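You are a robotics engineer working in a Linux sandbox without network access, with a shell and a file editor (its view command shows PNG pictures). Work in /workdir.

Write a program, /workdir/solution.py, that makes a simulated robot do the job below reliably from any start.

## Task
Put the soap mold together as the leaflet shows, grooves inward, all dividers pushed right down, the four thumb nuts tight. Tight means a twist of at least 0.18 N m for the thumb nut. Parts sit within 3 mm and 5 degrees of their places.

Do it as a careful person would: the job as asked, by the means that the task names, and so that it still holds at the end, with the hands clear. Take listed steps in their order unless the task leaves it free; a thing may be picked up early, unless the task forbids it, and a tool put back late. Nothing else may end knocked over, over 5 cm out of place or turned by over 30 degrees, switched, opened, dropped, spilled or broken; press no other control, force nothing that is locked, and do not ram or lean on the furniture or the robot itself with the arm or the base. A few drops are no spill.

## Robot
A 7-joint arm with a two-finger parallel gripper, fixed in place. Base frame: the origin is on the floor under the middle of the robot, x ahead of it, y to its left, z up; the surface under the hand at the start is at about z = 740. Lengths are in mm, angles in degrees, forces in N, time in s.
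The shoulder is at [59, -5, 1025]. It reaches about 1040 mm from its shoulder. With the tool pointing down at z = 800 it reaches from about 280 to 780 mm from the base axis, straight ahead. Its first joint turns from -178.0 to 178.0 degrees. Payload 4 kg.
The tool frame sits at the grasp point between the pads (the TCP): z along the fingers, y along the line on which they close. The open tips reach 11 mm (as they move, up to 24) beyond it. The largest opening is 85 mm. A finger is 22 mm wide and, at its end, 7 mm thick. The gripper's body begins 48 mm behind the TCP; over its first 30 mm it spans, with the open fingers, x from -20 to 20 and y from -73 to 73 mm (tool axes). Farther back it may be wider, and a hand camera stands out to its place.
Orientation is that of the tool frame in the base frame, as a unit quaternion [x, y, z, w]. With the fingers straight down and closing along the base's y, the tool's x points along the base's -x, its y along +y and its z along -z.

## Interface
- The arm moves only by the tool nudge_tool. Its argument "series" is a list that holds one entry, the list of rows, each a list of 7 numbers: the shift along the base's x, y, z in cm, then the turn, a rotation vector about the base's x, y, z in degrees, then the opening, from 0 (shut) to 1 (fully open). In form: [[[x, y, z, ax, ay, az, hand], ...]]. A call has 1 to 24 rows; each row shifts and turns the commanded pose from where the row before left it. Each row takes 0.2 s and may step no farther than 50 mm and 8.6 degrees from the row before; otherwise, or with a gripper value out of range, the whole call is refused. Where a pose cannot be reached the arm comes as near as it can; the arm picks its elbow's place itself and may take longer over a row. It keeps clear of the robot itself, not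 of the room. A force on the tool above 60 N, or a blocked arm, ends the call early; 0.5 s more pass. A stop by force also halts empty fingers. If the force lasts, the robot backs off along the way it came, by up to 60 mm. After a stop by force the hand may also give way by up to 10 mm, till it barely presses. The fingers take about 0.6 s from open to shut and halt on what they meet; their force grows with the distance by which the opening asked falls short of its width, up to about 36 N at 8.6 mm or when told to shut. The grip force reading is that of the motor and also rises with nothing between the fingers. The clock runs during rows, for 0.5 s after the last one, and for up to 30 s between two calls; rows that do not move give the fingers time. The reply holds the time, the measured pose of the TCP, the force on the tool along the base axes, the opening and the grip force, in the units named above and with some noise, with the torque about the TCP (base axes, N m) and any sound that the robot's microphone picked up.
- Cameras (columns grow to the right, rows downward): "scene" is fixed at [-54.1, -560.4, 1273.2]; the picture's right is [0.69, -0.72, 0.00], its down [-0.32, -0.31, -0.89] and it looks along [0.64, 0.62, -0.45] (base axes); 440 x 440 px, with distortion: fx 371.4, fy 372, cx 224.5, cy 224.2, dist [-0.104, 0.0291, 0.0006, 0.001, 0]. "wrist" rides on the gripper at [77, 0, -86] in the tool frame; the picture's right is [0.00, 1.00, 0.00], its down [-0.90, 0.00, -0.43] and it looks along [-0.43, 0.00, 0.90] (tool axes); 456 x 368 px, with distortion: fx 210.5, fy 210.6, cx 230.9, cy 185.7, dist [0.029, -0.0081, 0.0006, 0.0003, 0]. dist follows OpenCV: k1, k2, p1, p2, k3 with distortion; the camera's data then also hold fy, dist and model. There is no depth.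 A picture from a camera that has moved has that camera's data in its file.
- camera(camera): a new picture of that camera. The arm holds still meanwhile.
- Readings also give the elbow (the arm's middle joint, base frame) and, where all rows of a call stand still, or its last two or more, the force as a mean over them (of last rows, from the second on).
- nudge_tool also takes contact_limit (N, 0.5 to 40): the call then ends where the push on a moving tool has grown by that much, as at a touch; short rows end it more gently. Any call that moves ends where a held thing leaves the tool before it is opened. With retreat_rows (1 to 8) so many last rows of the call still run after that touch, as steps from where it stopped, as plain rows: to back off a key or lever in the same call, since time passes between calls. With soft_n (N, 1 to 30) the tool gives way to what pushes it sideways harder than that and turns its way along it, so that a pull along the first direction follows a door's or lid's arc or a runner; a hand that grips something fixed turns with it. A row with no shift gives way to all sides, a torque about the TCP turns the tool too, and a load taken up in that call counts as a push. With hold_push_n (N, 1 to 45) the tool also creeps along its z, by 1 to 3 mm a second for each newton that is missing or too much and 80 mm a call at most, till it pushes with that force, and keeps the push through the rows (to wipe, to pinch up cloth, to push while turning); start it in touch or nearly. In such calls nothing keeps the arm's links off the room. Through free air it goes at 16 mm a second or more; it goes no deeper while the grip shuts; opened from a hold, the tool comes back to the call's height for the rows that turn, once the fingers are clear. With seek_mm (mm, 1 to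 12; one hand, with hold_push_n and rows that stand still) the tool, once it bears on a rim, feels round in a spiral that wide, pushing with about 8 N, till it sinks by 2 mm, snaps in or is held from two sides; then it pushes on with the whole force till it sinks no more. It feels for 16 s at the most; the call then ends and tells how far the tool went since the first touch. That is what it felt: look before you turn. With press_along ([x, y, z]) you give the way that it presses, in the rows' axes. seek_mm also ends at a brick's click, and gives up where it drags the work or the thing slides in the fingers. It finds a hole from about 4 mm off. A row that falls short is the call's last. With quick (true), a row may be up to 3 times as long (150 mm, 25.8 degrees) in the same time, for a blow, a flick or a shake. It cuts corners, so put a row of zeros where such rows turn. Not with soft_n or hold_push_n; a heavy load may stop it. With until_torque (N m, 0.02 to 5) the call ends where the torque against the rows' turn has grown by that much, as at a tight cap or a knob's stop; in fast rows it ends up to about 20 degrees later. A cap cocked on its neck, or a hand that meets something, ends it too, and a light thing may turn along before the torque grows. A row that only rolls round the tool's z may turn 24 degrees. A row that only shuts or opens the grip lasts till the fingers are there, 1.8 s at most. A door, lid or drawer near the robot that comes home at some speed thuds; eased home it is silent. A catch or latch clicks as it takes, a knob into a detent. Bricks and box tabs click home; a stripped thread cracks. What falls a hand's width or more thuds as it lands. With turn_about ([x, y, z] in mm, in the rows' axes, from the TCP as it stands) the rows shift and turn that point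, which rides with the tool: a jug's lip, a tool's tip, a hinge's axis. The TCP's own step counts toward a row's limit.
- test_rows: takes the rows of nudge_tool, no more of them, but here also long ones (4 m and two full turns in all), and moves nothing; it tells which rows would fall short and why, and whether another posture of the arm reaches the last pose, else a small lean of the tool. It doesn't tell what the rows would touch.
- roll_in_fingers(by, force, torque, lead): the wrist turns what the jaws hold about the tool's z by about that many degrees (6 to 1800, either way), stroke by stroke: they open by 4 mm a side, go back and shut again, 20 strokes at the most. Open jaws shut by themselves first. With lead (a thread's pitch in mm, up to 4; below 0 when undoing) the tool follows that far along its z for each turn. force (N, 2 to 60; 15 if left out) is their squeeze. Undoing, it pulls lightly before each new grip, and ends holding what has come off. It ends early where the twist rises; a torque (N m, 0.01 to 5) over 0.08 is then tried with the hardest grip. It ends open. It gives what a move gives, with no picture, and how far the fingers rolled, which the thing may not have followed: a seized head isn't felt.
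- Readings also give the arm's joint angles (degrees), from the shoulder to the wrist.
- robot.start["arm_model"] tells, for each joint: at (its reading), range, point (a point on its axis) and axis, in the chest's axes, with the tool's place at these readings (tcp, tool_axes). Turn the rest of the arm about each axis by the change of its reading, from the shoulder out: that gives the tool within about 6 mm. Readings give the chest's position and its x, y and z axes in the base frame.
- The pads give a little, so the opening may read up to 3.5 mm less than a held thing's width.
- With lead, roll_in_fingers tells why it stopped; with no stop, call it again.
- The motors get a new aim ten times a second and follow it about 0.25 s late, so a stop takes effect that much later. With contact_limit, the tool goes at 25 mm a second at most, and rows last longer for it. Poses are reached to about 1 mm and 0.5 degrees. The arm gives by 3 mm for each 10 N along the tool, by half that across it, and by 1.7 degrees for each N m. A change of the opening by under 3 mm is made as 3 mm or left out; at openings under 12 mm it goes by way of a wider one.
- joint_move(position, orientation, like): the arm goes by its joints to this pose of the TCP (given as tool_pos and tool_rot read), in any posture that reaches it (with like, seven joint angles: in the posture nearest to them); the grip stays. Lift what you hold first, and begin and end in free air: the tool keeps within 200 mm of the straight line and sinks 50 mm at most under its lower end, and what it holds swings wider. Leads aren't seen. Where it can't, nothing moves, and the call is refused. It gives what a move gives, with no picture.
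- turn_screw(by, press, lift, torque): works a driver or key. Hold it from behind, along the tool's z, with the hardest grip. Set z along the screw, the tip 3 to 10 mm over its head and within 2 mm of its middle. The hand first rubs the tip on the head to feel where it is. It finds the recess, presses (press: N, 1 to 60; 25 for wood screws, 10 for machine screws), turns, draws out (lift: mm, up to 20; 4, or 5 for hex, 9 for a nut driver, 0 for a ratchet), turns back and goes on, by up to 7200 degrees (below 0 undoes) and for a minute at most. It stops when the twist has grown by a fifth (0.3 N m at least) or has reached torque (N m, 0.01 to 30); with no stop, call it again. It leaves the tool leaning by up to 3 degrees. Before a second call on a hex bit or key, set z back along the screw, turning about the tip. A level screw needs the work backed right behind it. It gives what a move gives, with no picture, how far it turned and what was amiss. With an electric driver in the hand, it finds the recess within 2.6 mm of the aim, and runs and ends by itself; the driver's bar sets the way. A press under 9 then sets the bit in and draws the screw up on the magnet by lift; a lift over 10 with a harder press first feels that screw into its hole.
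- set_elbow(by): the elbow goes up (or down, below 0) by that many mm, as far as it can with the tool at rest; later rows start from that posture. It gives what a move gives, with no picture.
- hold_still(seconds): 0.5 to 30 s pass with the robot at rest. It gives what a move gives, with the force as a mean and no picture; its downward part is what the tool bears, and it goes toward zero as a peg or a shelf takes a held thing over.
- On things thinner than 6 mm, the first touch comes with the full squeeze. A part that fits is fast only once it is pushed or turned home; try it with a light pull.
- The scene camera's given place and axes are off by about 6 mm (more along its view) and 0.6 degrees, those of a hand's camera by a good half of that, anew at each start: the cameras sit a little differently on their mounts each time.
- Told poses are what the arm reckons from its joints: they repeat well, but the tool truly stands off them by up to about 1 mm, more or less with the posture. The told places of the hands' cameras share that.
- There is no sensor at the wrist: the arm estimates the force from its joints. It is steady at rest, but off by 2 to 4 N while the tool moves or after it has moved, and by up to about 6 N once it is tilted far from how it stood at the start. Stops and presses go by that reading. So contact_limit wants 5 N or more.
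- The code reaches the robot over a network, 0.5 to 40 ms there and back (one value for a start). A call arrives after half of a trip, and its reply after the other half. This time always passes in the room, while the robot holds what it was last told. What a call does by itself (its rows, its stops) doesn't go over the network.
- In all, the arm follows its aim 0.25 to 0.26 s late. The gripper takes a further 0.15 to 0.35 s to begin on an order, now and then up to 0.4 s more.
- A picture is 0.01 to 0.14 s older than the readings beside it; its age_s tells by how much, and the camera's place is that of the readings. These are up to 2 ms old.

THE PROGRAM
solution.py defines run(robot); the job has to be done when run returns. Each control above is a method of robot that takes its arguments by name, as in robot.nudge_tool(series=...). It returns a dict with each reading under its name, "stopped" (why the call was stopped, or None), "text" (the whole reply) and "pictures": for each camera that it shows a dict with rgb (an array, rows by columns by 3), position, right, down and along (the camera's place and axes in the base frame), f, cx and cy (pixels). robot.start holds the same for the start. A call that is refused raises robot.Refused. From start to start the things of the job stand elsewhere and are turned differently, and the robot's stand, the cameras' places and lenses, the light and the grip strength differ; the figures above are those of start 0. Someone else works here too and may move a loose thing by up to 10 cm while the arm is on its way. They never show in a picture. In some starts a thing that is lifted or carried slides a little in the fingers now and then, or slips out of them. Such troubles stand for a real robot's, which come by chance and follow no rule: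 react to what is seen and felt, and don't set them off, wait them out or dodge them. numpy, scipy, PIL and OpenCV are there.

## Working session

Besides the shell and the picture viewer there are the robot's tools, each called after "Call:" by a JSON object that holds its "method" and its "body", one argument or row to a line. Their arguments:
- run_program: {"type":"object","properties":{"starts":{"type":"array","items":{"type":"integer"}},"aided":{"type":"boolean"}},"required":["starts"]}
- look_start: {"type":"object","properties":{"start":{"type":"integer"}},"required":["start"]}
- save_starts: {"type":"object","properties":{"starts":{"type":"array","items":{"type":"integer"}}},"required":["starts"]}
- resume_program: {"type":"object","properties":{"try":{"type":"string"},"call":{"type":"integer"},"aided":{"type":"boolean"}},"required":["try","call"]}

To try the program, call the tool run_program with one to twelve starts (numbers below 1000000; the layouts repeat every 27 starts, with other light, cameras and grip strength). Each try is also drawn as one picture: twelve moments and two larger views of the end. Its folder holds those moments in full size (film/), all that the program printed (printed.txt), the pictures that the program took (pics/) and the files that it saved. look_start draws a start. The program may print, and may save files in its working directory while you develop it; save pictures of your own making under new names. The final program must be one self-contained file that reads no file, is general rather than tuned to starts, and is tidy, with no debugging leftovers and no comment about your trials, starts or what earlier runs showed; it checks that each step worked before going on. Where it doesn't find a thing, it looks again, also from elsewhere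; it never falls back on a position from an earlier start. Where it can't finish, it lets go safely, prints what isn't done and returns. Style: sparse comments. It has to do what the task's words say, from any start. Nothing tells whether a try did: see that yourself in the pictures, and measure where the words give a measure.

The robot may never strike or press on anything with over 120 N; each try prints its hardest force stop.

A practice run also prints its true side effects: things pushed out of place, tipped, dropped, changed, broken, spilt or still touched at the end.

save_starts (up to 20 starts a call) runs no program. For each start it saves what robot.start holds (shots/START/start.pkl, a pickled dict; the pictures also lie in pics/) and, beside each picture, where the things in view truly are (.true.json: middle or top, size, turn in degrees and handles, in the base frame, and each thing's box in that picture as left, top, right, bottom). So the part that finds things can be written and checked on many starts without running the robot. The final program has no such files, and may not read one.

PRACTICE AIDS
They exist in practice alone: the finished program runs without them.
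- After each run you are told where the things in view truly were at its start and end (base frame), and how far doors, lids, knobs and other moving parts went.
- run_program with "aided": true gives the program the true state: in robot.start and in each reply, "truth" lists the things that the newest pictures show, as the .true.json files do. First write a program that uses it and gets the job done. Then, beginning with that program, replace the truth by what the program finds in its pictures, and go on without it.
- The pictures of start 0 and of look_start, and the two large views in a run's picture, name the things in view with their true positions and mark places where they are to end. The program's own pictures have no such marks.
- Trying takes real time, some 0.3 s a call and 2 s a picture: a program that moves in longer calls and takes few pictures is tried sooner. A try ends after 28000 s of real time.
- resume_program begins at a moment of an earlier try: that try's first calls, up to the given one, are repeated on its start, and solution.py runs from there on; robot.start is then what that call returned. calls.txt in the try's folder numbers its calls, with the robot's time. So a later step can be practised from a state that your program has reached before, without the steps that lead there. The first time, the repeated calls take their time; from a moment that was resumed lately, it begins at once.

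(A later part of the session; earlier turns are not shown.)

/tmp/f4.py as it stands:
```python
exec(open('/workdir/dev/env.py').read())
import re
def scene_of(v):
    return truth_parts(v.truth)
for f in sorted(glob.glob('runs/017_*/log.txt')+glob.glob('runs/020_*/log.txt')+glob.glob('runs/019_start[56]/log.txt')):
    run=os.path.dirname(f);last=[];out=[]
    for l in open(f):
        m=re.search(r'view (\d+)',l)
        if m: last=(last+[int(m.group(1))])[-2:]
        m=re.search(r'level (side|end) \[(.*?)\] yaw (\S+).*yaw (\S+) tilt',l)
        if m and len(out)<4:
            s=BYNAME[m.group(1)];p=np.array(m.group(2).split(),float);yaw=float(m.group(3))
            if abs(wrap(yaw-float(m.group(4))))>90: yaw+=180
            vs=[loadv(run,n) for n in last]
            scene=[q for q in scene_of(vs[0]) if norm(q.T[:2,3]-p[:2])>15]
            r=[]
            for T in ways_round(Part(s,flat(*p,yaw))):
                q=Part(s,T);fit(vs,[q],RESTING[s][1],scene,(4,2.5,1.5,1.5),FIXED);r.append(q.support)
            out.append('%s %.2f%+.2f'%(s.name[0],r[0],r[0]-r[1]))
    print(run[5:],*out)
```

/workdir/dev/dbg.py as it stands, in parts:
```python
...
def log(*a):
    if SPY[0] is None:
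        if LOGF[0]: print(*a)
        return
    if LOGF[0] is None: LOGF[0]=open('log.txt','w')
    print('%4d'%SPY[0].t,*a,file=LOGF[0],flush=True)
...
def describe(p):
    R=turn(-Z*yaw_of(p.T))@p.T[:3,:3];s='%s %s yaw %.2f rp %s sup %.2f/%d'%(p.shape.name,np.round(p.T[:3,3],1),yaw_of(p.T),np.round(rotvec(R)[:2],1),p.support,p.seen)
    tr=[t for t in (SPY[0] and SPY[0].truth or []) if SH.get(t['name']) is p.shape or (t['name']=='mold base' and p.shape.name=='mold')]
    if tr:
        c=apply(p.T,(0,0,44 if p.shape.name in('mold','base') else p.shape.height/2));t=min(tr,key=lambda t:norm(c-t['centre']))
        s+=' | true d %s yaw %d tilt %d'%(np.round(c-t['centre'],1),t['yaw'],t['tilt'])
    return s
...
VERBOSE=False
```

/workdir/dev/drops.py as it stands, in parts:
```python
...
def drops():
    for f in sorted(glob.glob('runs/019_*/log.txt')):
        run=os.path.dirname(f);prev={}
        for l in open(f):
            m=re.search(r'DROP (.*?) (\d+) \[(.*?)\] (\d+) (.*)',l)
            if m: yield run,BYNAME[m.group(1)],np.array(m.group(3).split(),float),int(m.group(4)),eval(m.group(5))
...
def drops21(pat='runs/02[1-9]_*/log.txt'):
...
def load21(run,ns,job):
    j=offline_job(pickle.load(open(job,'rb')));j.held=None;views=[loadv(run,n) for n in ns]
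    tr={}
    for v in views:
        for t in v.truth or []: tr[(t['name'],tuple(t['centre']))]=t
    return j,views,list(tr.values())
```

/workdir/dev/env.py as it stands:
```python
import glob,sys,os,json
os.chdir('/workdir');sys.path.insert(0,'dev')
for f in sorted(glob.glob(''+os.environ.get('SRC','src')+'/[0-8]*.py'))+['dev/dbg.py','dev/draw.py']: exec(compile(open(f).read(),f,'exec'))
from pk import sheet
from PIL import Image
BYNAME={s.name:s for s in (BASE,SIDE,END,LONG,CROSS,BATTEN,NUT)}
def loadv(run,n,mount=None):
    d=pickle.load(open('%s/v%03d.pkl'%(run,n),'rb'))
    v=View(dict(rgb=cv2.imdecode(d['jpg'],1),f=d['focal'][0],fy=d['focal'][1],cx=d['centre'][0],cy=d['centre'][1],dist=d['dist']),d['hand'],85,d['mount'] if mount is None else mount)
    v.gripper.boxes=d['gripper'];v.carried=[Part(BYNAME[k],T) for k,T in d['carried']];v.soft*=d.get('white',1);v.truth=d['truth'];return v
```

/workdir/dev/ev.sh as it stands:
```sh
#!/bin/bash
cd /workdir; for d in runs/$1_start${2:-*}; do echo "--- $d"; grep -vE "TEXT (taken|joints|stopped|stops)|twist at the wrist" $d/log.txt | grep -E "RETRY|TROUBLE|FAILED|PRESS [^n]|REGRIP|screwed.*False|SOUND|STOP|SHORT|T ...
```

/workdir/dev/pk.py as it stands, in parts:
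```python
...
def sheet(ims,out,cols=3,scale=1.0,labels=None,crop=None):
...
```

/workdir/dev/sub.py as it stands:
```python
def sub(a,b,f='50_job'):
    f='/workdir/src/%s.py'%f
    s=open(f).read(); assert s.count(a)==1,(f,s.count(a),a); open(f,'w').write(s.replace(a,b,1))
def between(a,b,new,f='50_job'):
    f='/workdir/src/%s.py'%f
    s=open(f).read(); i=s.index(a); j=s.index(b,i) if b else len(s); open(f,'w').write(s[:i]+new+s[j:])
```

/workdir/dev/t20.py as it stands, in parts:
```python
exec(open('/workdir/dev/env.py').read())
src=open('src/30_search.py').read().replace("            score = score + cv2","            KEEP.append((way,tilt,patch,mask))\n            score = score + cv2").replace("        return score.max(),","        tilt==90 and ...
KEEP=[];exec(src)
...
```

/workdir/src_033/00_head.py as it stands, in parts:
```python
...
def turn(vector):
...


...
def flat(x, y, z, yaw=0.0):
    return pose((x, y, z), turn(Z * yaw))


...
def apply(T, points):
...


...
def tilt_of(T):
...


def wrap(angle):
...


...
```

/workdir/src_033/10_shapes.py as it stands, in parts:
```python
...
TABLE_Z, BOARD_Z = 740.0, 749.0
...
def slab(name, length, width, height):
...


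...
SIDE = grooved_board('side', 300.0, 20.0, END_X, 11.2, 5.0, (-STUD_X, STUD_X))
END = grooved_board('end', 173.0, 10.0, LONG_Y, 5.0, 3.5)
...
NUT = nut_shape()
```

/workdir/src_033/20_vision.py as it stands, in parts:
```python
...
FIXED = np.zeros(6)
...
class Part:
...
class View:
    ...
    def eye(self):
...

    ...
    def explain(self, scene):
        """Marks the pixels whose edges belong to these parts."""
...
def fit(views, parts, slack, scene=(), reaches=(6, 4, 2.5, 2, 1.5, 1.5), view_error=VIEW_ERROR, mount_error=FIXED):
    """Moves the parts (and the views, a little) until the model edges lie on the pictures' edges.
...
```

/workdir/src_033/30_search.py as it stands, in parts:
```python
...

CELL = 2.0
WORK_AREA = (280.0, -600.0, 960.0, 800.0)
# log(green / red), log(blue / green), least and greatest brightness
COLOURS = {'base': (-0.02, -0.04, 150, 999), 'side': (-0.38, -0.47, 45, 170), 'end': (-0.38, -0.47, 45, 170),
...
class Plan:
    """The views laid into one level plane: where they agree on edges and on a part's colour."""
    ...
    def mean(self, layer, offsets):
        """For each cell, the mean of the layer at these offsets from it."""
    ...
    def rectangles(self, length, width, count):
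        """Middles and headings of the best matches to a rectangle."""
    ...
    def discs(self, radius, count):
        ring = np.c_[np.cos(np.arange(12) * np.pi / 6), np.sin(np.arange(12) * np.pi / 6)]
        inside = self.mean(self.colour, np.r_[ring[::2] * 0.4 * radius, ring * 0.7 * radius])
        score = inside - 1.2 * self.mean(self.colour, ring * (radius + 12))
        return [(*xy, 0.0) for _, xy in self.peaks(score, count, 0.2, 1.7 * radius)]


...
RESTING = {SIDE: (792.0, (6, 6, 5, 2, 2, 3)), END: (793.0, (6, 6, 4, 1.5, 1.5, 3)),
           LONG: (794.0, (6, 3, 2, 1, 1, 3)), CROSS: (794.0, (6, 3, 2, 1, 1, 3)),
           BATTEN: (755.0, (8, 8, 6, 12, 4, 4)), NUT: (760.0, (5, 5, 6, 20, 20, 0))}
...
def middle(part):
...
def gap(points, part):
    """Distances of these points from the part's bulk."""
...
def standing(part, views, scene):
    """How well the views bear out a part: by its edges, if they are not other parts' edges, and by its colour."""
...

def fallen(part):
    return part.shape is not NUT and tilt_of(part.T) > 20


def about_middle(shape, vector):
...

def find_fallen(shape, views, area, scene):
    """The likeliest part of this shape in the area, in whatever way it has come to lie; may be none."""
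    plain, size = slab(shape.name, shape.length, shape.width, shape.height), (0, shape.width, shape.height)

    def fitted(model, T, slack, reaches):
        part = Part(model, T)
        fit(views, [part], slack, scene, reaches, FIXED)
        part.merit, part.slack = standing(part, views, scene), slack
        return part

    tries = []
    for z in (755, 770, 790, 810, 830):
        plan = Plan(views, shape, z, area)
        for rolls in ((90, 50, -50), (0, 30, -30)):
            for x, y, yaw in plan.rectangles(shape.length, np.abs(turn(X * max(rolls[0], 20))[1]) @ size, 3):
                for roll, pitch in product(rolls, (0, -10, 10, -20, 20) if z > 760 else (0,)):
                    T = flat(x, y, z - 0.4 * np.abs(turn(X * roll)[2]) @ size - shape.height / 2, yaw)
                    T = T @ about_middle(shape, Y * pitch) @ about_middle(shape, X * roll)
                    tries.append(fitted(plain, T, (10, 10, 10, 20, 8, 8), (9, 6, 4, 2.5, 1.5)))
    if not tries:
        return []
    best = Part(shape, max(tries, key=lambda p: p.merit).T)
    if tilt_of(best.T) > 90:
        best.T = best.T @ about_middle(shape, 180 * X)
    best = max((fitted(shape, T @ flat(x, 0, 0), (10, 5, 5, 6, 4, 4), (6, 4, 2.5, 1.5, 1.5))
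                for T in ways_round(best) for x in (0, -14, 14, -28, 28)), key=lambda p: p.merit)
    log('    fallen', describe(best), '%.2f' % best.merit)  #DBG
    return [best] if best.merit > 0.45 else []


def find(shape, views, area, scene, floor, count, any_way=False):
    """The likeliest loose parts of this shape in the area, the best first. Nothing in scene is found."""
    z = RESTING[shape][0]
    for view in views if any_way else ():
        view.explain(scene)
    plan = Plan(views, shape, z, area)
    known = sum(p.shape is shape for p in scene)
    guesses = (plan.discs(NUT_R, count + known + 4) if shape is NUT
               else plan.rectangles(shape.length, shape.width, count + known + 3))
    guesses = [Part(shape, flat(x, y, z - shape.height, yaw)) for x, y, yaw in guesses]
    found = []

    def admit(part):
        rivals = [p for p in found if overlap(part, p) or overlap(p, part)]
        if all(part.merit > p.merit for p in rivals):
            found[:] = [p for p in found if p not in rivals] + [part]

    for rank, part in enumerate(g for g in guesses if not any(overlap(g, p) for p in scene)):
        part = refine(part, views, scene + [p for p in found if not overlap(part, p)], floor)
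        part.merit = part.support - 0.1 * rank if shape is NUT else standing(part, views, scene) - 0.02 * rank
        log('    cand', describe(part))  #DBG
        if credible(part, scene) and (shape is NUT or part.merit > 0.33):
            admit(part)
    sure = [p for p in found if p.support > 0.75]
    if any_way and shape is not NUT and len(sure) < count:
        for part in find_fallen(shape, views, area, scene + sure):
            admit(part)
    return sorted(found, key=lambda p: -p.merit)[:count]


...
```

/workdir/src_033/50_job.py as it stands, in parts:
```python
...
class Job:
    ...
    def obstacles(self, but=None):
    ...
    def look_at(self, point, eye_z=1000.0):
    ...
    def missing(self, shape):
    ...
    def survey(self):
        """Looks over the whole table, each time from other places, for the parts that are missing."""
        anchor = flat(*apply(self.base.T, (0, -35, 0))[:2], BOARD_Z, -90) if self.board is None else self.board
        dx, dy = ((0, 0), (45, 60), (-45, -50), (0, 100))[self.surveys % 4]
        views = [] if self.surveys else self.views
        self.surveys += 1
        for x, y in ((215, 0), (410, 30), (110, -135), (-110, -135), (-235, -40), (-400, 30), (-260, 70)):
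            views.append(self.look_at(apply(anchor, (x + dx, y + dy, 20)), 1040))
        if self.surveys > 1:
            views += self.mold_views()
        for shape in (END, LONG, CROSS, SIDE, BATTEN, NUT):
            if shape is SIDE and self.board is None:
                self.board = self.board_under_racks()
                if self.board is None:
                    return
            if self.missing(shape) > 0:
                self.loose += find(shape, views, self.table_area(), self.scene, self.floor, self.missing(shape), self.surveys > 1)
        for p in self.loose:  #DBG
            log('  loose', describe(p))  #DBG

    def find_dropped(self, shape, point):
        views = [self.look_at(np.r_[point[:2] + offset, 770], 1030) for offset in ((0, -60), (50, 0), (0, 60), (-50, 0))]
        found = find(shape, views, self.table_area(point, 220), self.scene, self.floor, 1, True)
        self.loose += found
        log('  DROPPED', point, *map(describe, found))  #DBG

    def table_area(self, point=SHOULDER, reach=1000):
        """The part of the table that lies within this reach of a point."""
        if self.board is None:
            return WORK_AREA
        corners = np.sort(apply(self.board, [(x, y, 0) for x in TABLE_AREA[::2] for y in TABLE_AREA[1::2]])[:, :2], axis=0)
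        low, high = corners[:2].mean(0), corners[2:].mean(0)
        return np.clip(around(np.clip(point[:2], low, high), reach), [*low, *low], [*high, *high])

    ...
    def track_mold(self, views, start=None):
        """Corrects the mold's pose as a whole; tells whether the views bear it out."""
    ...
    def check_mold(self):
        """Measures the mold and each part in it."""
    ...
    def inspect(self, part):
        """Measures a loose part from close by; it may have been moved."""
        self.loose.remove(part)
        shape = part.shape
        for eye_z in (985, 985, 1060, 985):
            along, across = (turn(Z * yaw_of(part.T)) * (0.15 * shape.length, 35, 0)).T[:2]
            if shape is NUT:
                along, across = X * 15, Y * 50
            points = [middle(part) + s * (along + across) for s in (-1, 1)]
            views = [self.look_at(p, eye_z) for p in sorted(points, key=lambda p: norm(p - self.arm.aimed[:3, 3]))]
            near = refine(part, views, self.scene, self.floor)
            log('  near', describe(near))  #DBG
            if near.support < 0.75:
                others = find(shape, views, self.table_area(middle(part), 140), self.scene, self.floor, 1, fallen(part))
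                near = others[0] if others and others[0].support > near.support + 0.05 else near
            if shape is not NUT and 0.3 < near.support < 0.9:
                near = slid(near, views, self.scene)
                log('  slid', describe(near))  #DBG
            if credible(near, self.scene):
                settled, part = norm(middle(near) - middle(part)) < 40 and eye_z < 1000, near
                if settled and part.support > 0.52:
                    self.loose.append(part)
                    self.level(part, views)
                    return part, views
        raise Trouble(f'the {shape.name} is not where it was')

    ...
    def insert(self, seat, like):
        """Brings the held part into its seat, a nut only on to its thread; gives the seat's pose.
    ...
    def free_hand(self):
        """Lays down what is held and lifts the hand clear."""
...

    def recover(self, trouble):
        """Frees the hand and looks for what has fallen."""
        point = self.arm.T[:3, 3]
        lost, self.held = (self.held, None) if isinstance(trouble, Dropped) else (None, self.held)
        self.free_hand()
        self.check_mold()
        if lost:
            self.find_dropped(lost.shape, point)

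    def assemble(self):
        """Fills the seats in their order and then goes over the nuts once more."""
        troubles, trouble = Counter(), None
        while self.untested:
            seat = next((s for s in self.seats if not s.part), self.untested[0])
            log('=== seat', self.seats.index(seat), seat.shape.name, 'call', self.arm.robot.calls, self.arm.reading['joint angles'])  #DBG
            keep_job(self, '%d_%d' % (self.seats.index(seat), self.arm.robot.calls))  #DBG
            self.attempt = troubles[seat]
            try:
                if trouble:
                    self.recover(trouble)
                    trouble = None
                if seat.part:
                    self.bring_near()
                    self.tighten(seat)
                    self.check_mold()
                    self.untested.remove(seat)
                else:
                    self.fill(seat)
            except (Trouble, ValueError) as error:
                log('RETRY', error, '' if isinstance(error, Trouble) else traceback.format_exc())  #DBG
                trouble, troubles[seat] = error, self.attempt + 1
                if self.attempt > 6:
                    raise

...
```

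```bash
cd /workdir; for k in 502 501; do N=24 W=150 dev/ev.sh 033 $k | grep -v "READY nut"; done; grep -E "  base base|INJECT|PUSH|pulled|RETRY|DROPPED" runs/033_start506/log.txt | sed -E 's/rp \[[^]]*\]//; s/\| true.*//' | awk '{k=$2 $7 $8; if ($2!="base" || int($8/3)!=last) print; if($2=="base") last=int($8/3)}' | cut -c1-130 | head -30
```

```text
--- runs/033_start502
 341 INJECT end 8 14
 341 RETRY injected 
 352 DROPPED [634.6 59.9 915.3]
 426 READY end [ 827.2 -215.8 771. ] yaw -90.96 rp [-71.3 -2.7] sup 0.65/307 | true d [ 208.5 -371.8 -34.8] yaw 0 tilt 17 None False
 445 PUSH end [ 827.2 -215.8 771. ] yaw -90.96 rp [-71.3 -2.7] sup 0.65/307 | true d [ 208.5 -371.8 -34.8] yaw 0 tilt 17 [114.98 -1.93 0. ] [ 795.7 -2
 489 READY end [ 814.7 -164.5 814.2] yaw -90.27 rp [-73.2 -1. ] sup 0.71/320 | true d [ 196.3 -320.4 7.7] yaw 0 tilt 17 None False
 509 PUSH end [ 814.7 -164.5 814.2] yaw -90.27 rp [-73.2 -1. ] sup 0.71/320 | true d [ 196.3 -320.4 7.7] yaw 0 tilt 17 [-90. 0.43 0. ] [ 861.34 -164.5
 548 READY end [ 824.8 -235.8 776.7] yaw -86.49 rp [-70.1 8.2] sup 0.64/313 | true d [ 206. -391.7 -28.8] yaw 0 tilt 17 None False
 568 PUSH end [ 824.8 -235.8 776.7] yaw -86.49 rp [-70.1 8.2] sup 0.64/313 | true d [ 206. -391.7 -28.8] yaw 0 tilt 17 [-89.83 -5.51 0. ] [ 870.88 -23
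 645 READY end [ 813.1 -187.1 820.3] yaw -88.65 rp [-73.3 3.7] sup 0.67/316 | true d [ 194.6 -343.1 13.8] yaw 0 tilt 17 None False
 662 PUSH end [ 813.1 -187.1 820.3] yaw -88.65 rp [-73.3 3.7] sup 0.67/316 | true d [ 194.6 -343.1 13.8] yaw 0 tilt 17 [-89.98 -2.12 0. ] [ 859.66 -18
 736 READY end [ 814.3 -196. 815.6] yaw -90.56 rp [-72.9 -1.8] sup 0.70/315 | true d [ 195.8 -351.9 9.2] yaw 0 tilt 17 None False
 754 PUSH end [ 814.3 -196. 815.6] yaw -90.56 rp [-72.9 -1.8] sup 0.70/315 | true d [ 195.8 -351.9 9.2] yaw 0 tilt 17 [-90. 0.88 0. ] [ 860.82 -196.19
 827 READY end [ 814.1 -204.7 817.4] yaw -82.69 rp [-70.9 19.6] sup 0.67/307 | true d [ 195.7 -360.6 10.8] yaw 0 tilt 17 None False
 845 PUSH end [ 814.1 -204.7 817.4] yaw -82.69 rp [-70.9 19.6] sup 0.67/307 | true d [ 195.7 -360.6 10.8] yaw 0 tilt 17 [-89.27 -11.46 0. ] [ 860.49 -
 859 RETRY the end cannot be taken 
 925 READY end [ 814.5 -169.4 812.7] yaw -90.29 rp [-72.6 -1.1] sup 0.71/320 | true d [ 195.9 -325.4 6.4] yaw 0 tilt 17 None False
 943 PUSH end [ 814.5 -169.4 812.7] yaw -90.29 rp [-72.6 -1.1] sup 0.71/320 | true d [ 195.9 -325.4 6.4] yaw 0 tilt 17 [-90. 0.46 0. ] [ 860.64 -230.0
1013 READY end [ 818.2 -207.4 802.8] yaw -87.40 rp [-72.4 6.7] sup 0.65/318 | true d [ 199.7 -363.4 -3.5] yaw 0 tilt 17 None False
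1034 PUSH end [ 818.2 -207.4 802.8] yaw -87.40 rp [-72.4 6.7] sup 0.65/318 | true d [ 199.7 -363.4 -3.5] yaw 0 tilt 17 [-89.91 -4.08 0. ] [ 864.72 -20
1104 READY end [ 813.9 -196.8 817.4] yaw -85.74 rp [-72.3 11.7] sup 0.66/313 | true d [ 195.5 -352.8 10.9] yaw 0 tilt 17 None False
--- runs/033_start501
 186 INJECT side 12 16
 186 RETRY injected 
 199 DROPPED [740.7 96.1 916.5] side [785.4 77.7 762.8] yaw -102.74 rp [67.7 -4.2] sup 0.87/1247 | true d [ 0.3 -1.1 -0.7] yaw 77 tilt 112
 233 READY side [785.5 77.4 762.5] yaw -102.70 rp [67.5 -4.1] sup 0.86/656 | true d [ 0.4 -1.4 -0.9] yaw 77 tilt 112 None False
 242 PUSH side [785.5 77.4 762.5] yaw -102.70 rp [67.5 -4.1] sup 0.86/656 | true d [ 0.4 -1.4 -0.9] yaw 77 tilt 112 [43.9 -9.9 0. ] [725.77 91.56 794.
 259 READY side [778.6 82.4 755.8] yaw -95.16 rp [-73.5 -0.9] sup 0.75/395 | true d [-2.9 4.6 5.2] yaw 85 tilt 102 None False
 282 PUSH side [778.6 82.4 755.8] yaw -95.16 rp [-73.5 -0.9] sup 0.75/395 | true d [-2.9 4.6 5.2] yaw 85 tilt 102 [114.53 -10.34 0. ] [751.55 84.93 79
 327 READY side [773.4 39.4 812.5] yaw -91.16 rp [-73.3 -1.6] sup 0.81/417 | true d [-26.1 -35.8 69. ] yaw 88 tilt 90 None False
 351 PUSH side [773.4 39.4 812.5] yaw -91.16 rp [-73.3 -1.6] sup 0.81/417 | true d [-26.1 -35.8 69. ] yaw 88 tilt 90 [-44.99 0.91 0. ] [827.03 38.56 8
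 391 READY side [799.3 75. 749.5] yaw 87.56 rp [89.3 -0.2] sup 0.84/583 | true d [ 0.8 -1. -0.2] yaw 88 tilt 90 None False
 395 PUSH side [799.3 75. 749.5] yaw 87.56 rp [89.3 -0.2] sup 0.84/583 | true d [ 0.8 -1. -0.2] yaw 88 tilt 90 [ -4.9 -114.9 0. ] [820.55 240.23 768.6
 468 READY side [798. 11.1 749.3] yaw 88.34 rp [89.5 -0.2] sup 0.85/587 | true d [ 0.5 -0.5 -0.5] yaw 88 tilt 90 None False
 473 PUSH side [798. 11.1 749.3] yaw 88.34 rp [89.5 -0.2] sup 0.85/587 | true d [ 0.5 -0.5 -0.5] yaw 88 tilt 90 [ 3.33 114.95 0. ] [ 807.4 -155.27 767
 523 READY side [783.6 107.3 780. ] yaw -88.08 rp [-67.3 6.4] sup 0.74/283 | true d [-22.7 -19.1 38.6] yaw 88 tilt 90 None False
 527 PUSH side [783.6 107.3 780. ] yaw -88.08 rp [-67.3 6.4] sup 0.74/283 | true d [-22.7 -19.1 38.6] yaw 88 tilt 90 [-44.97 -1.51 0. ] [ 836.63 107.9
 539 RETRY the side cannot be taken 
 620 READY side [782.8 105.9 782.4] yaw -88.34 rp [-72.4 6.1] sup 0.83/459 | true d [-22.8 -20.3 39.1] yaw 88 tilt 90 None False
 641 PUSH side [782.8 105.9 782.4] yaw -88.34 rp [-72.4 6.1] sup 0.83/459 | true d [-22.8 -20.3 39.1] yaw 88 tilt 90 [-44.98 -1.3 0. ] [ 836.37 106.6 
 726 READY side [772.1 144.3 816.5] yaw -90.00 rp [-72.6 1.5] sup 0.89/415 | true d [-33.4 18.1 73.2] yaw 88 tilt 90 None False
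 749 PUSH side [772.1 144.3 816.5] yaw -90.00 rp [-72.6 1.5] sup 0.89/415 | true d [-33.4 18.1 73.2] yaw 88 tilt 90 [-45. -0. 0.] [ 825.76 144.14 848.
 788 READY side [805.1 125.7 749.3] yaw 87.52 rp [89.3 -0.1] sup 0.92/591 | true d [ 0.6 -1.3 -0.4] yaw 88 tilt 90 None False
 788 RETRY the side lies where the fingers cannot get at it 
 798 READY side [804.9 126.1 749.4] yaw 87.58 rp [89.3 -0.1] sup 0.91/591 | true d [ 0.4 -0.8 -0.3] yaw 88 tilt 90 None False
 232   pulled [523.2 174.3 813.5] err [ 4.6 -0.1  0.8] [ 0.16 -0.16  0.21] F [7.2, -0.1, 0.6] [0.1, -0.14, 0.18] w 20.1 21.0 
 241    base base [615.7 146.5 749.1] yaw -89.66  sup 0.60/593 
 361    base base [616.7 146.3 749. ] yaw -89.71  sup 0.71/445 
 419    base base [618.3 146.  748.9] yaw -89.33  sup 0.76/510 
 461    base base [618.9 146.6 749. ] yaw -89.52  sup 0.87/247 
 471   pulled [520.8 174.7 814.1] err [ 4.8 -0.   1. ] [-0.11 -0.04  0.15] F [9.4, -1.5, 1.3] [0.48, 0.29, 0.01] w 20.1 20.8 
 546 INJECT long divider 7 16
 546 RETRY injected 
 560   DROPPED [575.8  55.9 915.1] long divider [629.5 -49.7 784.4] yaw 47.27  sup 0.69/548 
 764    base base [614.6 146.5 749.1] yaw -89.28  sup 0.69/328 
 782 INJECT cross divider 7 13
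 782 RETRY injected 
 794   DROPPED [625.7 150.6 914.3] cross divider [620.5 -27.6 757.7] yaw 9.17  sup 0.65/454 
 831   PUSH cross divider [620.9 -27.8 755.4] yaw 9.23  sup 0.81/194 
 858    base base [623.4 151.6 749. ] yaw -85.94  sup 0.61/244 
 887   PUSH cross divider [640.  -29.1 749.8] yaw 4.14  sup 0.82/187 
 942   PUSH cross divider [579.1 -21.6 754.6] yaw 174.96  sup 0.77/268 
 978    base base [601.4 161.9 749.1] yaw -93.60  sup 0.84/289 
1006   PUSH cross divider [593.1 -23.  749.6] yaw 176.43  sup 0.89/209 
1034    base base [641.9 175.7 749.1] yaw -79.14  sup 0.79/292 
1056   PUSH cross divider [680.5  -6.2 750.1] yaw 11.10  sup 0.85/201 
1086    base base [680.5 196.2 749.1] yaw -64.76  sup 0.79/316 
1112   PUSH cross divider [763.9  29.9 750.1] yaw 25.55  sup 0.85/200 
1140    base base [701.8 218.3 749.1] yaw -54.57  sup 0.78/302 
1140 RETRY the cross divider cannot be taken 
1188   pulled [545.   74.9 812.8] err [2.6 2.8 0.3] [ 0.25 -0.49 -0.13] F [5.5, 4.2, 0.0] [-0.17, -0.16, -0.06] w 20.1 20.8 
1197    base base [605.2 149.8 749. ] yaw -55.10  sup 0.66/297 
1360    base base [606.7 151.2 748.9] yaw -55.01  sup 0.84/285 
1481 INJECT batten 13 15
1481 RETRY injected 
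```

```bash
cd /workdir; cat dev/f4.sh; cat dev/f4.py 2>/dev/null | head -40; grep -h DROPPED runs/033_*/log.txt | sed -E 's/^ *[0-9]+ +DROPPED \[[^]]*\] //' | cut -c1-140
```

```text
cd /workdir; export OMP_NUM_THREADS=1; (python3 dev/f4.py 0 2 > /tmp/o0 2>&1 & python3 dev/f4.py 1 2 > /tmp/o1 2>&1; wait); cat /tmp/o0 /tmp/o1 | wc -l; cat /tmp/o0 /tmp/o1 | grep -v " OK " | cut -c1-150
exec(open('/workdir/dev/drops.py').read())
k,m=int(sys.argv[1]),int(sys.argv[2])
def cases():
    for run,shape,at,n,truth in drops():
        yield run,shape,at,n,lambda:(*load_drop(run,n),truth)
    for run,shape,at,ns,job in drops21():
        def f():
            j,views,tr=load21(run,ns,job)
            if j.placed: j.track_mold(views)
            return j,views,[(t['centre'],t['yaw'],t['tilt']) for t in tr if t['name']==TRUE_NAME[shape]]
        yield run,shape,at,ns[0],f
for i,(run,shape,at,n,f) in enumerate(cases()):
    if i%m!=k or len(sys.argv)>3 and not any(x==run[5:]+':%d'%n for x in sys.argv[3:]): continue
    j,views,truth=f();t0=time.time()
    new=[t for t in truth if not any(norm(middle(p)-t[0])<10 for p in j.scene)]
    r=find(shape,views,j.table_area(at,220),j.scene,j.floor,1,True)
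    if not r or not new: print(run[5:],n,shape.name[:5],'NONE',new,*map(describe,r),flush=True);continue
    p=r[0];t=min(new,key=lambda t:norm(middle(p)-t[0]));e=norm(middle(p)-t[0])
    print(run[5:],n,shape.name[:5],'OK ' if e<4.5 and abs(min(tilt_of(p.T),180-tilt_of(p.T))-min(t[2],180-t[2]))<5 else 'BAD','e %.1f'%e,'tilt %.0f/%d yaw %.0f/%d'%(tilt_of(p.T),t[2],yaw_of(p.T),t[1]),'sup %.2f/%d m %.2f'%(p.support,p.seen,p.merit),'t %.0f'%(time.time()-t0),flush=True)
end [568.7 318.6 753.3] yaw -179.07 rp [-89.9   0. ] sup 0.86/337 | true d [ 0.1  0.1 -0.7] yaw 1 tilt 90
long divider [572.1 -24.8 808.6] yaw 58.69 rp [-89.8  16.5] sup 0.77/550 | true d [-0.2 -0.2 -0.8] yaw 59 tilt 90
cross divider [ 566.6 -264.8  748. ] yaw -0.08 rp [0.3 0.1] sup 0.58/485 | true d [-0.4  2.  -1.5] yaw 0 tilt 4
batten [577.6 359.5 761.8] yaw 7.62 rp [0.7 0.5] sup 0.84/630 | true d [ 0.6  0.5 -1.2] yaw -83 tilt 0
side [785.4  77.7 762.8] yaw -102.74 rp [67.7 -4.2] sup 0.87/1247 | true d [ 0.3 -1.1 -0.7] yaw 77 tilt 112
 352   DROPPED [634.6  59.9 915.3]
end [ 736.4 -149.6  747.6] yaw -89.57 rp [-56.3   0.5] sup 0.62/320 | true d [ 161.2 -272.6  -52.9] yaw 2 tilt 17
side [579.8 367.6 748.6] yaw 11.07 rp [0.4 0.3] sup 0.89/849 | true d [1.  0.5 0.1] yaw 11 tilt 0
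long divider [642.8  48.6 803.1] yaw 76.53 rp [-93.1  12.4] sup 0.82/711 | true d [-0.2 -0.6  0.7] yaw 76 tilt 93
batten [ 568.4 -327.3  746.9] yaw 35.68 rp [ 4.7 -2.7] sup 0.99/492 | true d [0.4 0.2 0.9] yaw -54 tilt 5
side [491.3 165.5 766.6] yaw -147.20 rp [4.7 8. ] sup 0.88/1103 | true d [-0.3  0.3  0.8] yaw -147 tilt 10
cross divider [ 577.5 -130.3  766. ] yaw 8.05 rp [-91.6   0.2] sup 0.86/465 | true d [-0.6 -0.1  0.3] yaw 8 tilt 90
batten [ 566.1 -291.4  758.5] yaw 32.26 rp [-2.  -4.4] sup 0.87/615 | true d [-0.4  0.6  0.5] yaw 122 tilt 5
long divider [629.5 -49.7 784.4] yaw 47.27 rp [-79.2 -13.8] sup 0.69/548 | true d [0.5 0.5 0.2] yaw 47 tilt 76
cross divider [620.5 -27.6 757.7] yaw 9.17 rp [-52.3  -3.4] sup 0.65/454 | true d [ 0.8 -0.1  3.4] yaw 9 tilt 57
batten [564.6 209.5 812.5] yaw 32.35 rp [0.2 0.1] sup 0.92/430 | true d [0.6 0.5 0.5] yaw 122 tilt 0
end [618.3 314.6 755.6] yaw -179.60 rp [-90.1   0.1] sup 0.79/459 | true d [0.4 1.1 1.5] yaw -180 tilt 90
end [608.8 279.5 754.9] yaw 0.22 rp [-90.  -0.] sup 0.86/520 | true d [-0.3  1.   0.9] yaw 0 tilt 90
batten [611.3  -2.  813.2] yaw 6.72 rp [1.5 0.2] sup 0.85/513 | true d [ 0.3 -0.1  1.2] yaw -83 tilt 0
end [ 735.7 -200.3  746.6] yaw 89.81 rp [50.5  0.2] sup 0.65/342 | true d [ 153.1 -204.3  -73.1] yaw -1 tilt 0
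side [645.7 229.  767.5] yaw 62.07 rp [ 0.4 -0.1] sup 0.92/750 | true d [-0.2 -0.1  1. ] yaw 62 tilt 0
end [574.  350.8 754.4] yaw -0.45 rp [-89.8   0.2] sup 0.94/376 | true d [0.2 0.3 0.4] yaw 179 tilt 90
end [555.6 490.4 768.5] yaw -0.68 rp [-89.1   0.2] sup 0.91/401 | true d [-0.2 -0.1  0.9] yaw -1 tilt 90
batten [ 558.2 -257.7  756.5] yaw 17.00 rp [11.6 -3.2] sup 0.95/675 | true d [ 0.3 -0.7  0.4] yaw 108 tilt 12
```

```bash
cd /workdir; for k in 502 503 508; do grep -B14 -m1 DROPPED runs/033_start$k/log.txt | grep -E "view|fallen" | tail -5 | cut -c1-110 | tr '\n' ';' | sed 's/  */ /g'; echo; done; python3 - <<'E'
exec(open('/workdir/dev/drops.py').read())
ims=[]
for run,shape,at,ns,job in drops21('runs/033_start50[238]/log.txt'):
    ims+=[loadv(run,n).rgb.astype(np.uint8) for n in (ns[0],ns[2])]
sheet(ims[::2]+ims[1::2],'v/a.png',3,1)
E
```

```text
 348 view 51 call 226; 349 view 52 call 228; 350 view 53 call 230; 352 view 54 call 232; 352 fallen end [633.1 163.1 766.7] yaw 4.67 rp [2.1 3.8] sup 0.42/432 | true d [ -5.3 6.4 -23.9] yaw 0 ;
 271 view 38 call 175; 273 view 39 call 177; 275 view 40 call 179; 276 view 41 call 181; 276 fallen end [ 736.4 -149.6 747.6] yaw -89.57 rp [-56.3 0.5] sup 0.62/320 | true d [ 161.2 -272.6 -;
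 259 view 38 call 166; 261 view 39 call 168; 262 view 40 call 170; 263 view 41 call 172; 263 fallen end [ 735.7 -200.3 746.6] yaw 89.81 rp [50.5 0.2] sup 0.65/342 | true d [ 153.1 -204.3 -73.;
```

View /workdir/v/a.png

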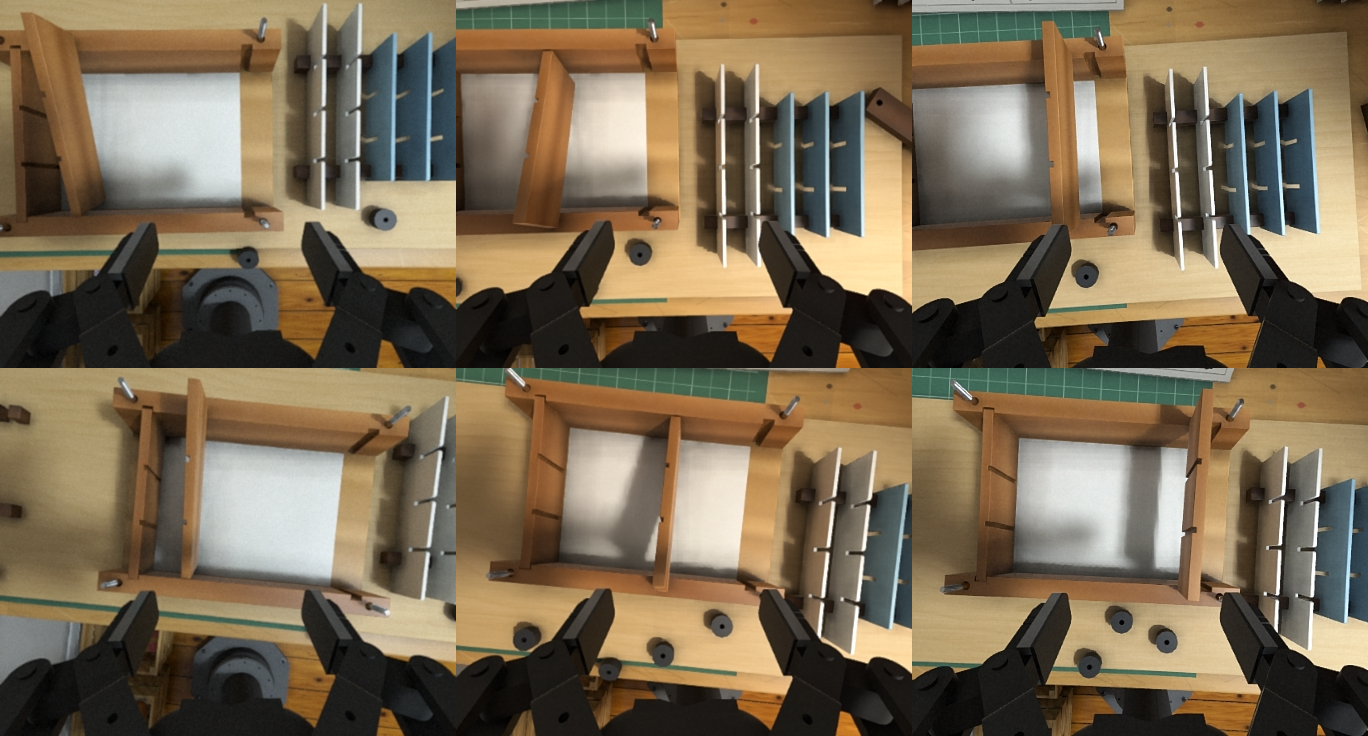

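```bash
cd /workdir; cat > dev/h5.py <<'E'
exec(open('/workdir/dev/drops.py').read())
for run,shape,at,ns,job in drops21('runs/033_start50[238]/log.txt'):
    j,views,tr=load21(run,ns,job);j.track_mold(views)
    t=[t for t in tr if t['name']=='mold end' and t['centre'][2]>800][0];c=np.array(t['centre']);area=j.table_area(at,220)
    for v in views: v.explain(j.scene)
    print(run,c)
    for z in (790,810,830,850):
        for name,vs in [('all',views)]+[(str(i),[v]) for i,v in enumerate(views)]:
            plan=Plan(vs,shape,z,area);eye=np.mean([v.eye[:3,3] for v in vs],0);top=c+Z*21;e=eye+(top-eye)*(z-eye[2])/(top[2]-eye[2])
            s=''
            for w in (np.abs(turn(X*20)[1])@(0,10,45),10,45):
                R=plan.rectangles(shape.length,w,8)
                s+=' w%.0f '%w+str([(i,round(x-e[0]),round(y-e[1]),round(wrap(2*yaw)/2)) for i,(x,y,yaw) in enumerate(R) if abs(y-e[1])<22 and abs(x-e[0])<40 and abs(wrap(2*yaw))<40][:1])
            if name=='all' or z==830: print('  ',z,name,s)
E
python3 dev/h5.py
```

```text
runs/033_start502 [640. 156. 813.]
   790 all  w25 [(0, -3, -12, 9)] w10 [(0, 3, -18, 6)] w45 [(0, 29, 2, 6)]
   810 all  w25 [(0, -1, -5, 9)] w10 [(1, -5, -5, 3)] w45 [(0, 15, 7, 3)]
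   830 all  w25 [(0, -19, -9, 6)] w10 [(0, 5, 1, 3)] w45 [(4, 11, 13, 3)]
   830 0  w25 [(0, 11, -8, 16)] w10 [(0, -11, -16, -3)] w45 [(0, 11, -8, 9)]
   830 1  w25 [(0, 20, -3, 6)] w10 [(1, 2, 3, 9)] w45 [(3, 22, 3, 0)]
   830 2  w25 [(4, 11, 4, -3)] w10 [(0, 5, 2, 3)] w45 [(0, -11, 12, 3)]
   830 3  w25 [(0, -22, -9, 6)] w10 [(0, -22, -1, 9)] w45 [(3, -28, 5, 0)]
   850 all  w25 [(2, 0, -7, 6)] w10 [(0, 2, -1, 9)] w45 [(6, -38, 21, 3)]
runs/033_start503 [594. 123. 813.]
   790 all  w25 [(0, 17, -9, -3)] w10 [(0, -15, -11, 0)] w45 [(1, -29, 1, -3)]
   810 all  w25 [(0, 10, -8, -6)] w10 [(0, -6, -6, 0)] w45 [(6, -6, 8, 0)]
   830 all  w25 [(0, -9, -2, -9)] w10 [(0, 3, 0, 0)] w45 []
   830 0  w25 [(0, 3, -14, -6)] w10 [(0, 1, 2, -13)] w45 [(0, -1, -10, -9)]
   830 1  w25 [(2, 32, -6, -3)] w10 [(1, 10, 0, -3)] w45 []
   830 2  w25 [] w10 [(0, 3, 1, 0)] w45 [(2, 1, 15, 0)]
   830 3  w25 [(0, -6, -4, -3)] w10 [(0, -14, 4, -6)] w45 [(3, -6, 4, -3)]
   850 all  w25 [(1, 2, -4, -3)] w10 [(0, -2, 2, -6)] w45 []
runs/033_start508 [600.   4. 834.]
   790 all  w25 [(0, 4, 8, -3)] w10 [(0, 16, 0, -3)] w45 []
   810 all  w25 [(0, 1, 7, 0)] w10 [(0, 3, -1, -3)] w45 [(6, 3, 17, 0)]
   830 all  w25 [(1, 7, 4, 0)] w10 [(0, 7, 0, 0)] w45 []
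   830 0  w25 [(0, 5, -4, 0)] w10 [(0, 7, -14, -3)] w45 [(0, 13, 2, -9)]
   830 1  w25 [(0, -18, 8, 0)] w10 [(0, 8, 0, -3)] w45 []
   830 2  w25 [] w10 [(2, 11, 2, -3)] w45 [(2, 11, -14, -3)]
   830 3  w25 [(0, -32, 6, -3)] w10 [(0, -32, 0, -3)] w45 [(1, -34, 18, 0)]
   850 all  w25 [(1, 1, -7, 0)] w10 [(0, 1, -1, -3)] w45 [(1, 1, -15, 0)]
```

```bash
cd /workdir; python3 - <<'E'
import sys; sys.path.insert(0,'dev')
from sub import *
f='30_search'
sub('''def fallen(part):
''','''def poise(part, props):
    """1 for a part that has the table or these props under it on all sides of its middle; less if it hangs in the air."""
    points = apply(part.T, part.shape.points)
    feet = points[np.min([points[:, 2] - TABLE_Z] + [gap(points, p) for p in props], axis=0) < 5] - middle(part)
    return 1.0 if len(feet) and (feet @ RING.T).max(0).min() > -6 else 0.6


def fallen(part):
''',f)
sub('''CELL = 2.0
''','''CELL = 2.0
RING = np.array([turn(Z * angle) @ X for angle in range(0, 360, 30)])
''',f)
sub('''        ring = np.c_[np.cos(np.arange(12) * np.pi / 6), np.sin(np.arange(12) * np.pi / 6)]
''','''        ring = RING[:, :2]
''',f)
between('def find_fallen(','    plan = Plan(views, shape, z, area)\n    known','''def find_fallen(shape, views, area, scene, props):
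    """The likeliest part of this shape in the area, in whatever way it has come to lie; may be none."""
    plain, size = slab(shape.name, shape.length, shape.width, shape.height), (0, shape.width, shape.height)

    def fitted(model, T, slack, reaches):
        part = Part(model, T)
        fit(views, [part], slack, scene, reaches, FIXED)
        part.merit, part.slack = standing(part, views, scene) * poise(part, props), slack
        return part

    tries = []
    for z in (755, 770, 790, 810, 830, 855):
        plan = Plan(views, shape, z, area)
        for rolls in ((90, 50, -50), (20, -20), (0,)):
            for x, y, yaw in plan.rectangles(shape.length, np.abs(turn(X * rolls[0])[1]) @ size, 3):
                for roll, pitch in product(rolls, (0, -10, 10, -20, 20) if z > 760 else (0,)):
                    T = flat(x, y, z - 0.4 * np.abs(turn(X * roll)[2]) @ size - shape.height / 2, yaw)
                    T = T @ about_middle(shape, Y * pitch) @ about_middle(shape, X * roll)
                    tries.append(fitted(plain, T, (10, 10, 10, 20, 8, 8), (9, 6, 4, 2.5, 1.5)))
    if not tries:
        return []
    for p in sorted(tries, key=lambda p: -p.merit)[:6 * VERBOSE]: log('     try', describe(p), '%.2f' % p.merit, poise(p, props))  #DBG
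    best = Part(shape, max(tries, key=lambda p: p.merit).T)
    if tilt_of(best.T) > 90:
        best.T = best.T @ about_middle(shape, 180 * X)
    best = max((fitted(shape, T @ flat(x, 0, 0), (10, 5, 5, 6, 4, 4), (6, 4, 2.5, 1.5, 1.5))
                for T in ways_round(best) for x in (0, -14, 14, -28, 28)), key=lambda p: p.merit)
    log('    fallen', describe(best), '%.2f' % best.merit)  #DBG
    return [best] if best.merit > 0.45 else []


def find(shape, views, area, scene, floor, count, props=()):
    """The likeliest loose parts of this shape in the area, the best first. Nothing in scene is found.

    With props, the things that it may lie on, a part is also looked for as fallen.
    """
    z = RESTING[shape][0]
    for view in views if props else ():
        view.explain(scene)
''',f)
sub('''    if any_way and shape is not NUT and len(sure) < count:
        for part in find_fallen(shape, views, area, scene + sure):
''','''    if props and shape is not NUT and len(sure) < count:
        for part in find_fallen(shape, views, area, scene + sure, props):
''',f)
sub('''                self.loose += find(shape, views, self.table_area(), self.scene, self.floor, self.missing(shape), self.surveys > 1)
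''','''                props = self.obstacles() if self.surveys > 1 and self.board is not None else ()
                self.loose += find(shape, views, self.table_area(), self.scene, self.floor, self.missing(shape), props)
''')
sub("self.scene, self.floor, 1, True)","self.scene, self.floor, 1, self.obstacles())")
E
sed -i 's/j.floor,1,True)/j.floor,1,j.obstacles() if "poise" in globals() else True)/; s/in drops21():/in [*drops21("runs\/02[1-3]_*\/log.txt"),*drops21("runs\/03[3-9]_*\/log.txt")]:/' dev/f4.py
sed -i '1a if os.environ.get("V"): VERBOSE=True;LOGF[0]=True' dev/f4.py
export OMP_NUM_THREADS=1; (V=1 python3 dev/f4.py 0 1 033_start502:51 033_start508:38 > /tmp/o0 & V=1 python3 dev/f4.py 0 1 033_start503:38 >/tmp/o1; wait); cat /tmp/o0 /tmp/o1 | grep -v "^      try\|cand" | cut -c1-140
```

```text
  track mold [633.3  96.2 749.2] yaw -89.11 rp [-0.1 -0.1] sup 0.67/3417 moved [-0.1   0.66  0.15 -0.06 -0.11  0.01]
     try end [646.4 157.6 790.8] yaw 0.16 rp [  0.9 -15.9] sup 0.75/502 0.75 1.0
     try end [646.4 157.6 790.8] yaw 0.14 rp [  0.9 -16. ] sup 0.75/502 0.75 1.0
     try end [646.6 157.5 790.8] yaw 0.64 rp [  0.1 -13.4] sup 0.58/491 0.58 1.0
     try end [646.5 149.5 791.9] yaw 0.78 rp [-10.2 -15.1] sup 0.54/501 0.54 1.0
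     try end [646.2 146.1 792.6] yaw -0.30 rp [-14.2 -17.7] sup 0.46/495 0.45 1.0
     try end [630.5 159.4 776.3] yaw 6.22 rp [ 0.1 11.6] sup 0.42/403 0.42 1.0
    fallen end [646.4 157.5 790.9] yaw 0.17 rp [  0.9 -15.9] sup 0.76/585 0.76
033_start502 51 end OK  e 1.3 tilt 16/17 yaw 0/0 sup 0.76/585 m 0.76 t 33
  track mold [600.1  96.2 749.3] yaw -89.86 rp [-0.1 -0. ] sup 0.82/3011 moved [-0.56  0.33  0.29 -0.07 -0.02  0.11]
     try end [599.2   4.2 812.1] yaw 179.08 rp [-0.4 -0.6] sup 0.85/380 0.85 1.0
     try end [599.2   4.2 812.2] yaw 179.08 rp [-0.4 -0.6] sup 0.85/380 0.85 1.0
     try end [599.2   4.2 812.2] yaw 179.09 rp [-0.5 -0.6] sup 0.84/380 0.84 1.0
     try end [599.3  -7.9 813.9] yaw -0.41 rp [-15.3   0.3] sup 0.51/472 0.47 1.0
     try end [599.5  -7.9 813.9] yaw -0.33 rp [-15.8   3. ] sup 0.49/491 0.44 1.0
     try end [602.7   8.3 816.4] yaw -1.07 rp [19.9 -0.3] sup 0.44/480 0.44 1.0
    fallen end [599.    4.2 812.4] yaw -0.90 rp [0.5 0.5] sup 0.86/500 0.86
033_start508 38 end OK  e 1.2 tilt 1/0 yaw -1/-1 sup 0.86/500 m 0.86 t 28
  track mold [600.8 146.9 749.4] yaw -89.78 rp [-0.1 -0.1] sup 0.85/3134 moved [-0.33  0.55  0.39 -0.07 -0.08  0.01]
     try end [587.5 124.3 791.4] yaw 1.82 rp [ 1. 17.] sup 0.84/516 0.84 1.0
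     try end [587.5 124.3 791.4] yaw 1.82 rp [ 1. 17.] sup 0.84/516 0.84 1.0
     try end [606.3 263.4 818.4] yaw -1.90 rp [87.8 -1.9] sup 0.42/340 0.36 1.0
     try end [731.7 -68.1 755.7] yaw 83.87 rp [41.6  8.7] sup 0.44/221 0.36 1.0
     try end [ 737.5 -104.5  745.8] yaw 89.72 rp [50.1  0.4] sup 0.65/249 0.34 0.6
     try end [ 736.6 -177.6  746.3] yaw 90.35 rp [56.3 -0.3] sup 0.60/272 0.33 0.6
    fallen end [587.5 124.3 791.5] yaw 1.85 rp [ 1.1 17. ] sup 0.84/574 0.84
033_start503 38 end OK  e 1.1 tilt 17/17 yaw 2/2 sup 0.84/574 m 0.84 t 30
```

```bash
cd /workdir; python3 - <<'E'
import sys; sys.path.insert(0,'dev')
from sub import *
between('    def find_dropped(','    def table_area(','''    def find_dropped(self, shape, T):
        """Looks for a part that left the fingers at T; a board that lies flat is taken to point the same way."""
        views = [self.look_at(np.r_[T[:2, 3] + offset, 770], 1030) for offset in ((0, -60), (50, 0), (0, 60), (-50, 0))]
        found = find(shape, views, self.table_area(T[:3, 3], 220), self.scene, self.floor, 1, self.obstacles())
        for part in found:
            if shape in (SIDE, END) and abs(part.T[2, 2]) < 0.1 and part.T[:3, 0] @ T[:3, 0] < 0:
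                part.T = part.T @ about_middle(shape, 180 * Y)
        self.loose += found
        log('  DROPPED', T[:3, 3], *map(describe, found))  #DBG

''')
between('    def recover(','    def assemble(','''    def recover(self, trouble):
        """Frees the hand and looks for what has fallen; fallen parts that keep failing are looked for anew."""
        lost, self.held = (self.held, None) if isinstance(trouble, Dropped) else (None, self.held)
        last = lost and self.arm.T @ self.grip
        self.free_hand()
        self.check_mold()
        if lost:
            self.find_dropped(lost.shape, last)
        elif self.attempt in (3, 5):
            self.loose = [p for p in self.loose if not fallen(p)]

''')
sub('''            log('  near', describe(near))  #DBG
            if near.support < 0.75:
                others = find(shape, views, self.table_area(middle(part), 140), self.scene, self.floor, 1, fallen(part))
                near = others[0] if others and others[0].support > near.support + 0.05 else near
''','''            props = self.obstacles() if fallen(part) else ()
            trust = near.support * poise(near, props)
            log('  near', describe(near), poise(near, props))  #DBG
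            if trust < 0.75:
                others = find(shape, views, self.table_area(middle(part), 140), self.scene, self.floor, 1, props)
                near = others[0] if others and others[0].support > trust + 0.05 else near
''')
sub("if settled and part.support > 0.52:","if settled and part.support * poise(part, props) > 0.52:")
between('def poise(','def fallen(','''def poise(part, props):
    """A factor against a part that is not borne by the table or the props, if given, on all sides of its middle."""
    points = apply(part.T, part.shape.points)
    feet = points[np.min([points[:, 2] - TABLE_Z] + [gap(points, p) for p in props], axis=0) < 5] - middle(part)
    return 1.0 if not props or len(feet) and (feet @ RING.T).max(0).min() > -6 else 0.6


''','30_search')
E
export OMP_NUM_THREADS=1; (python3 dev/f4.py 0 2 > /tmp/n0 2>&1 & python3 dev/f4.py 1 2 > /tmp/n1 2>&1; wait; echo done) > /tmp/done.txt 2>&1 &
sleep 570; cat /tmp/n0 /tmp/n1 | wc -l
```

```text
61
```

```bash
for i in $(seq 57); do [ -s /tmp/done.txt ] && break; sleep 10; done; cat /tmp/done.txt; cat /tmp/n0 /tmp/n1 | wc -l; cat /tmp/n0 /tmp/n1 | grep -v " OK " | cut -c1-150
```

```text
96
021_start1 40 side NONE [([517.0, 189.0, 806.0], -51.0, 30)]
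021_start3 48 end BAD e 3.3 tilt 79/90 yaw -3/-3 sup 0.83/369 m 0.83 t 34
021_start6 78 side NONE [([528.0, 307.0, 789.0], -156.0, 0), ([602.0, 137.0, 789.0], 24.0, 0)]
019_start17 23 side BAD e 41.2 tilt 1/0 yaw 0/180 sup 0.56/831 m 0.55 t 48
021_start6 46 side NONE [([485.0, 314.0, 789.0], -147.0, 0), ([583.0, 160.0, 789.0], 33.0, 0)]
021_start6 145 side NONE [([623.0, 495.0, 789.0], 176.0, 0), ([609.0, 312.0, 789.0], 176.0, 0)]
033_start500 69 long  BAD e 9.0 tilt 91/90 yaw 59/59 sup 0.53/487 m 0.53 t 37
```

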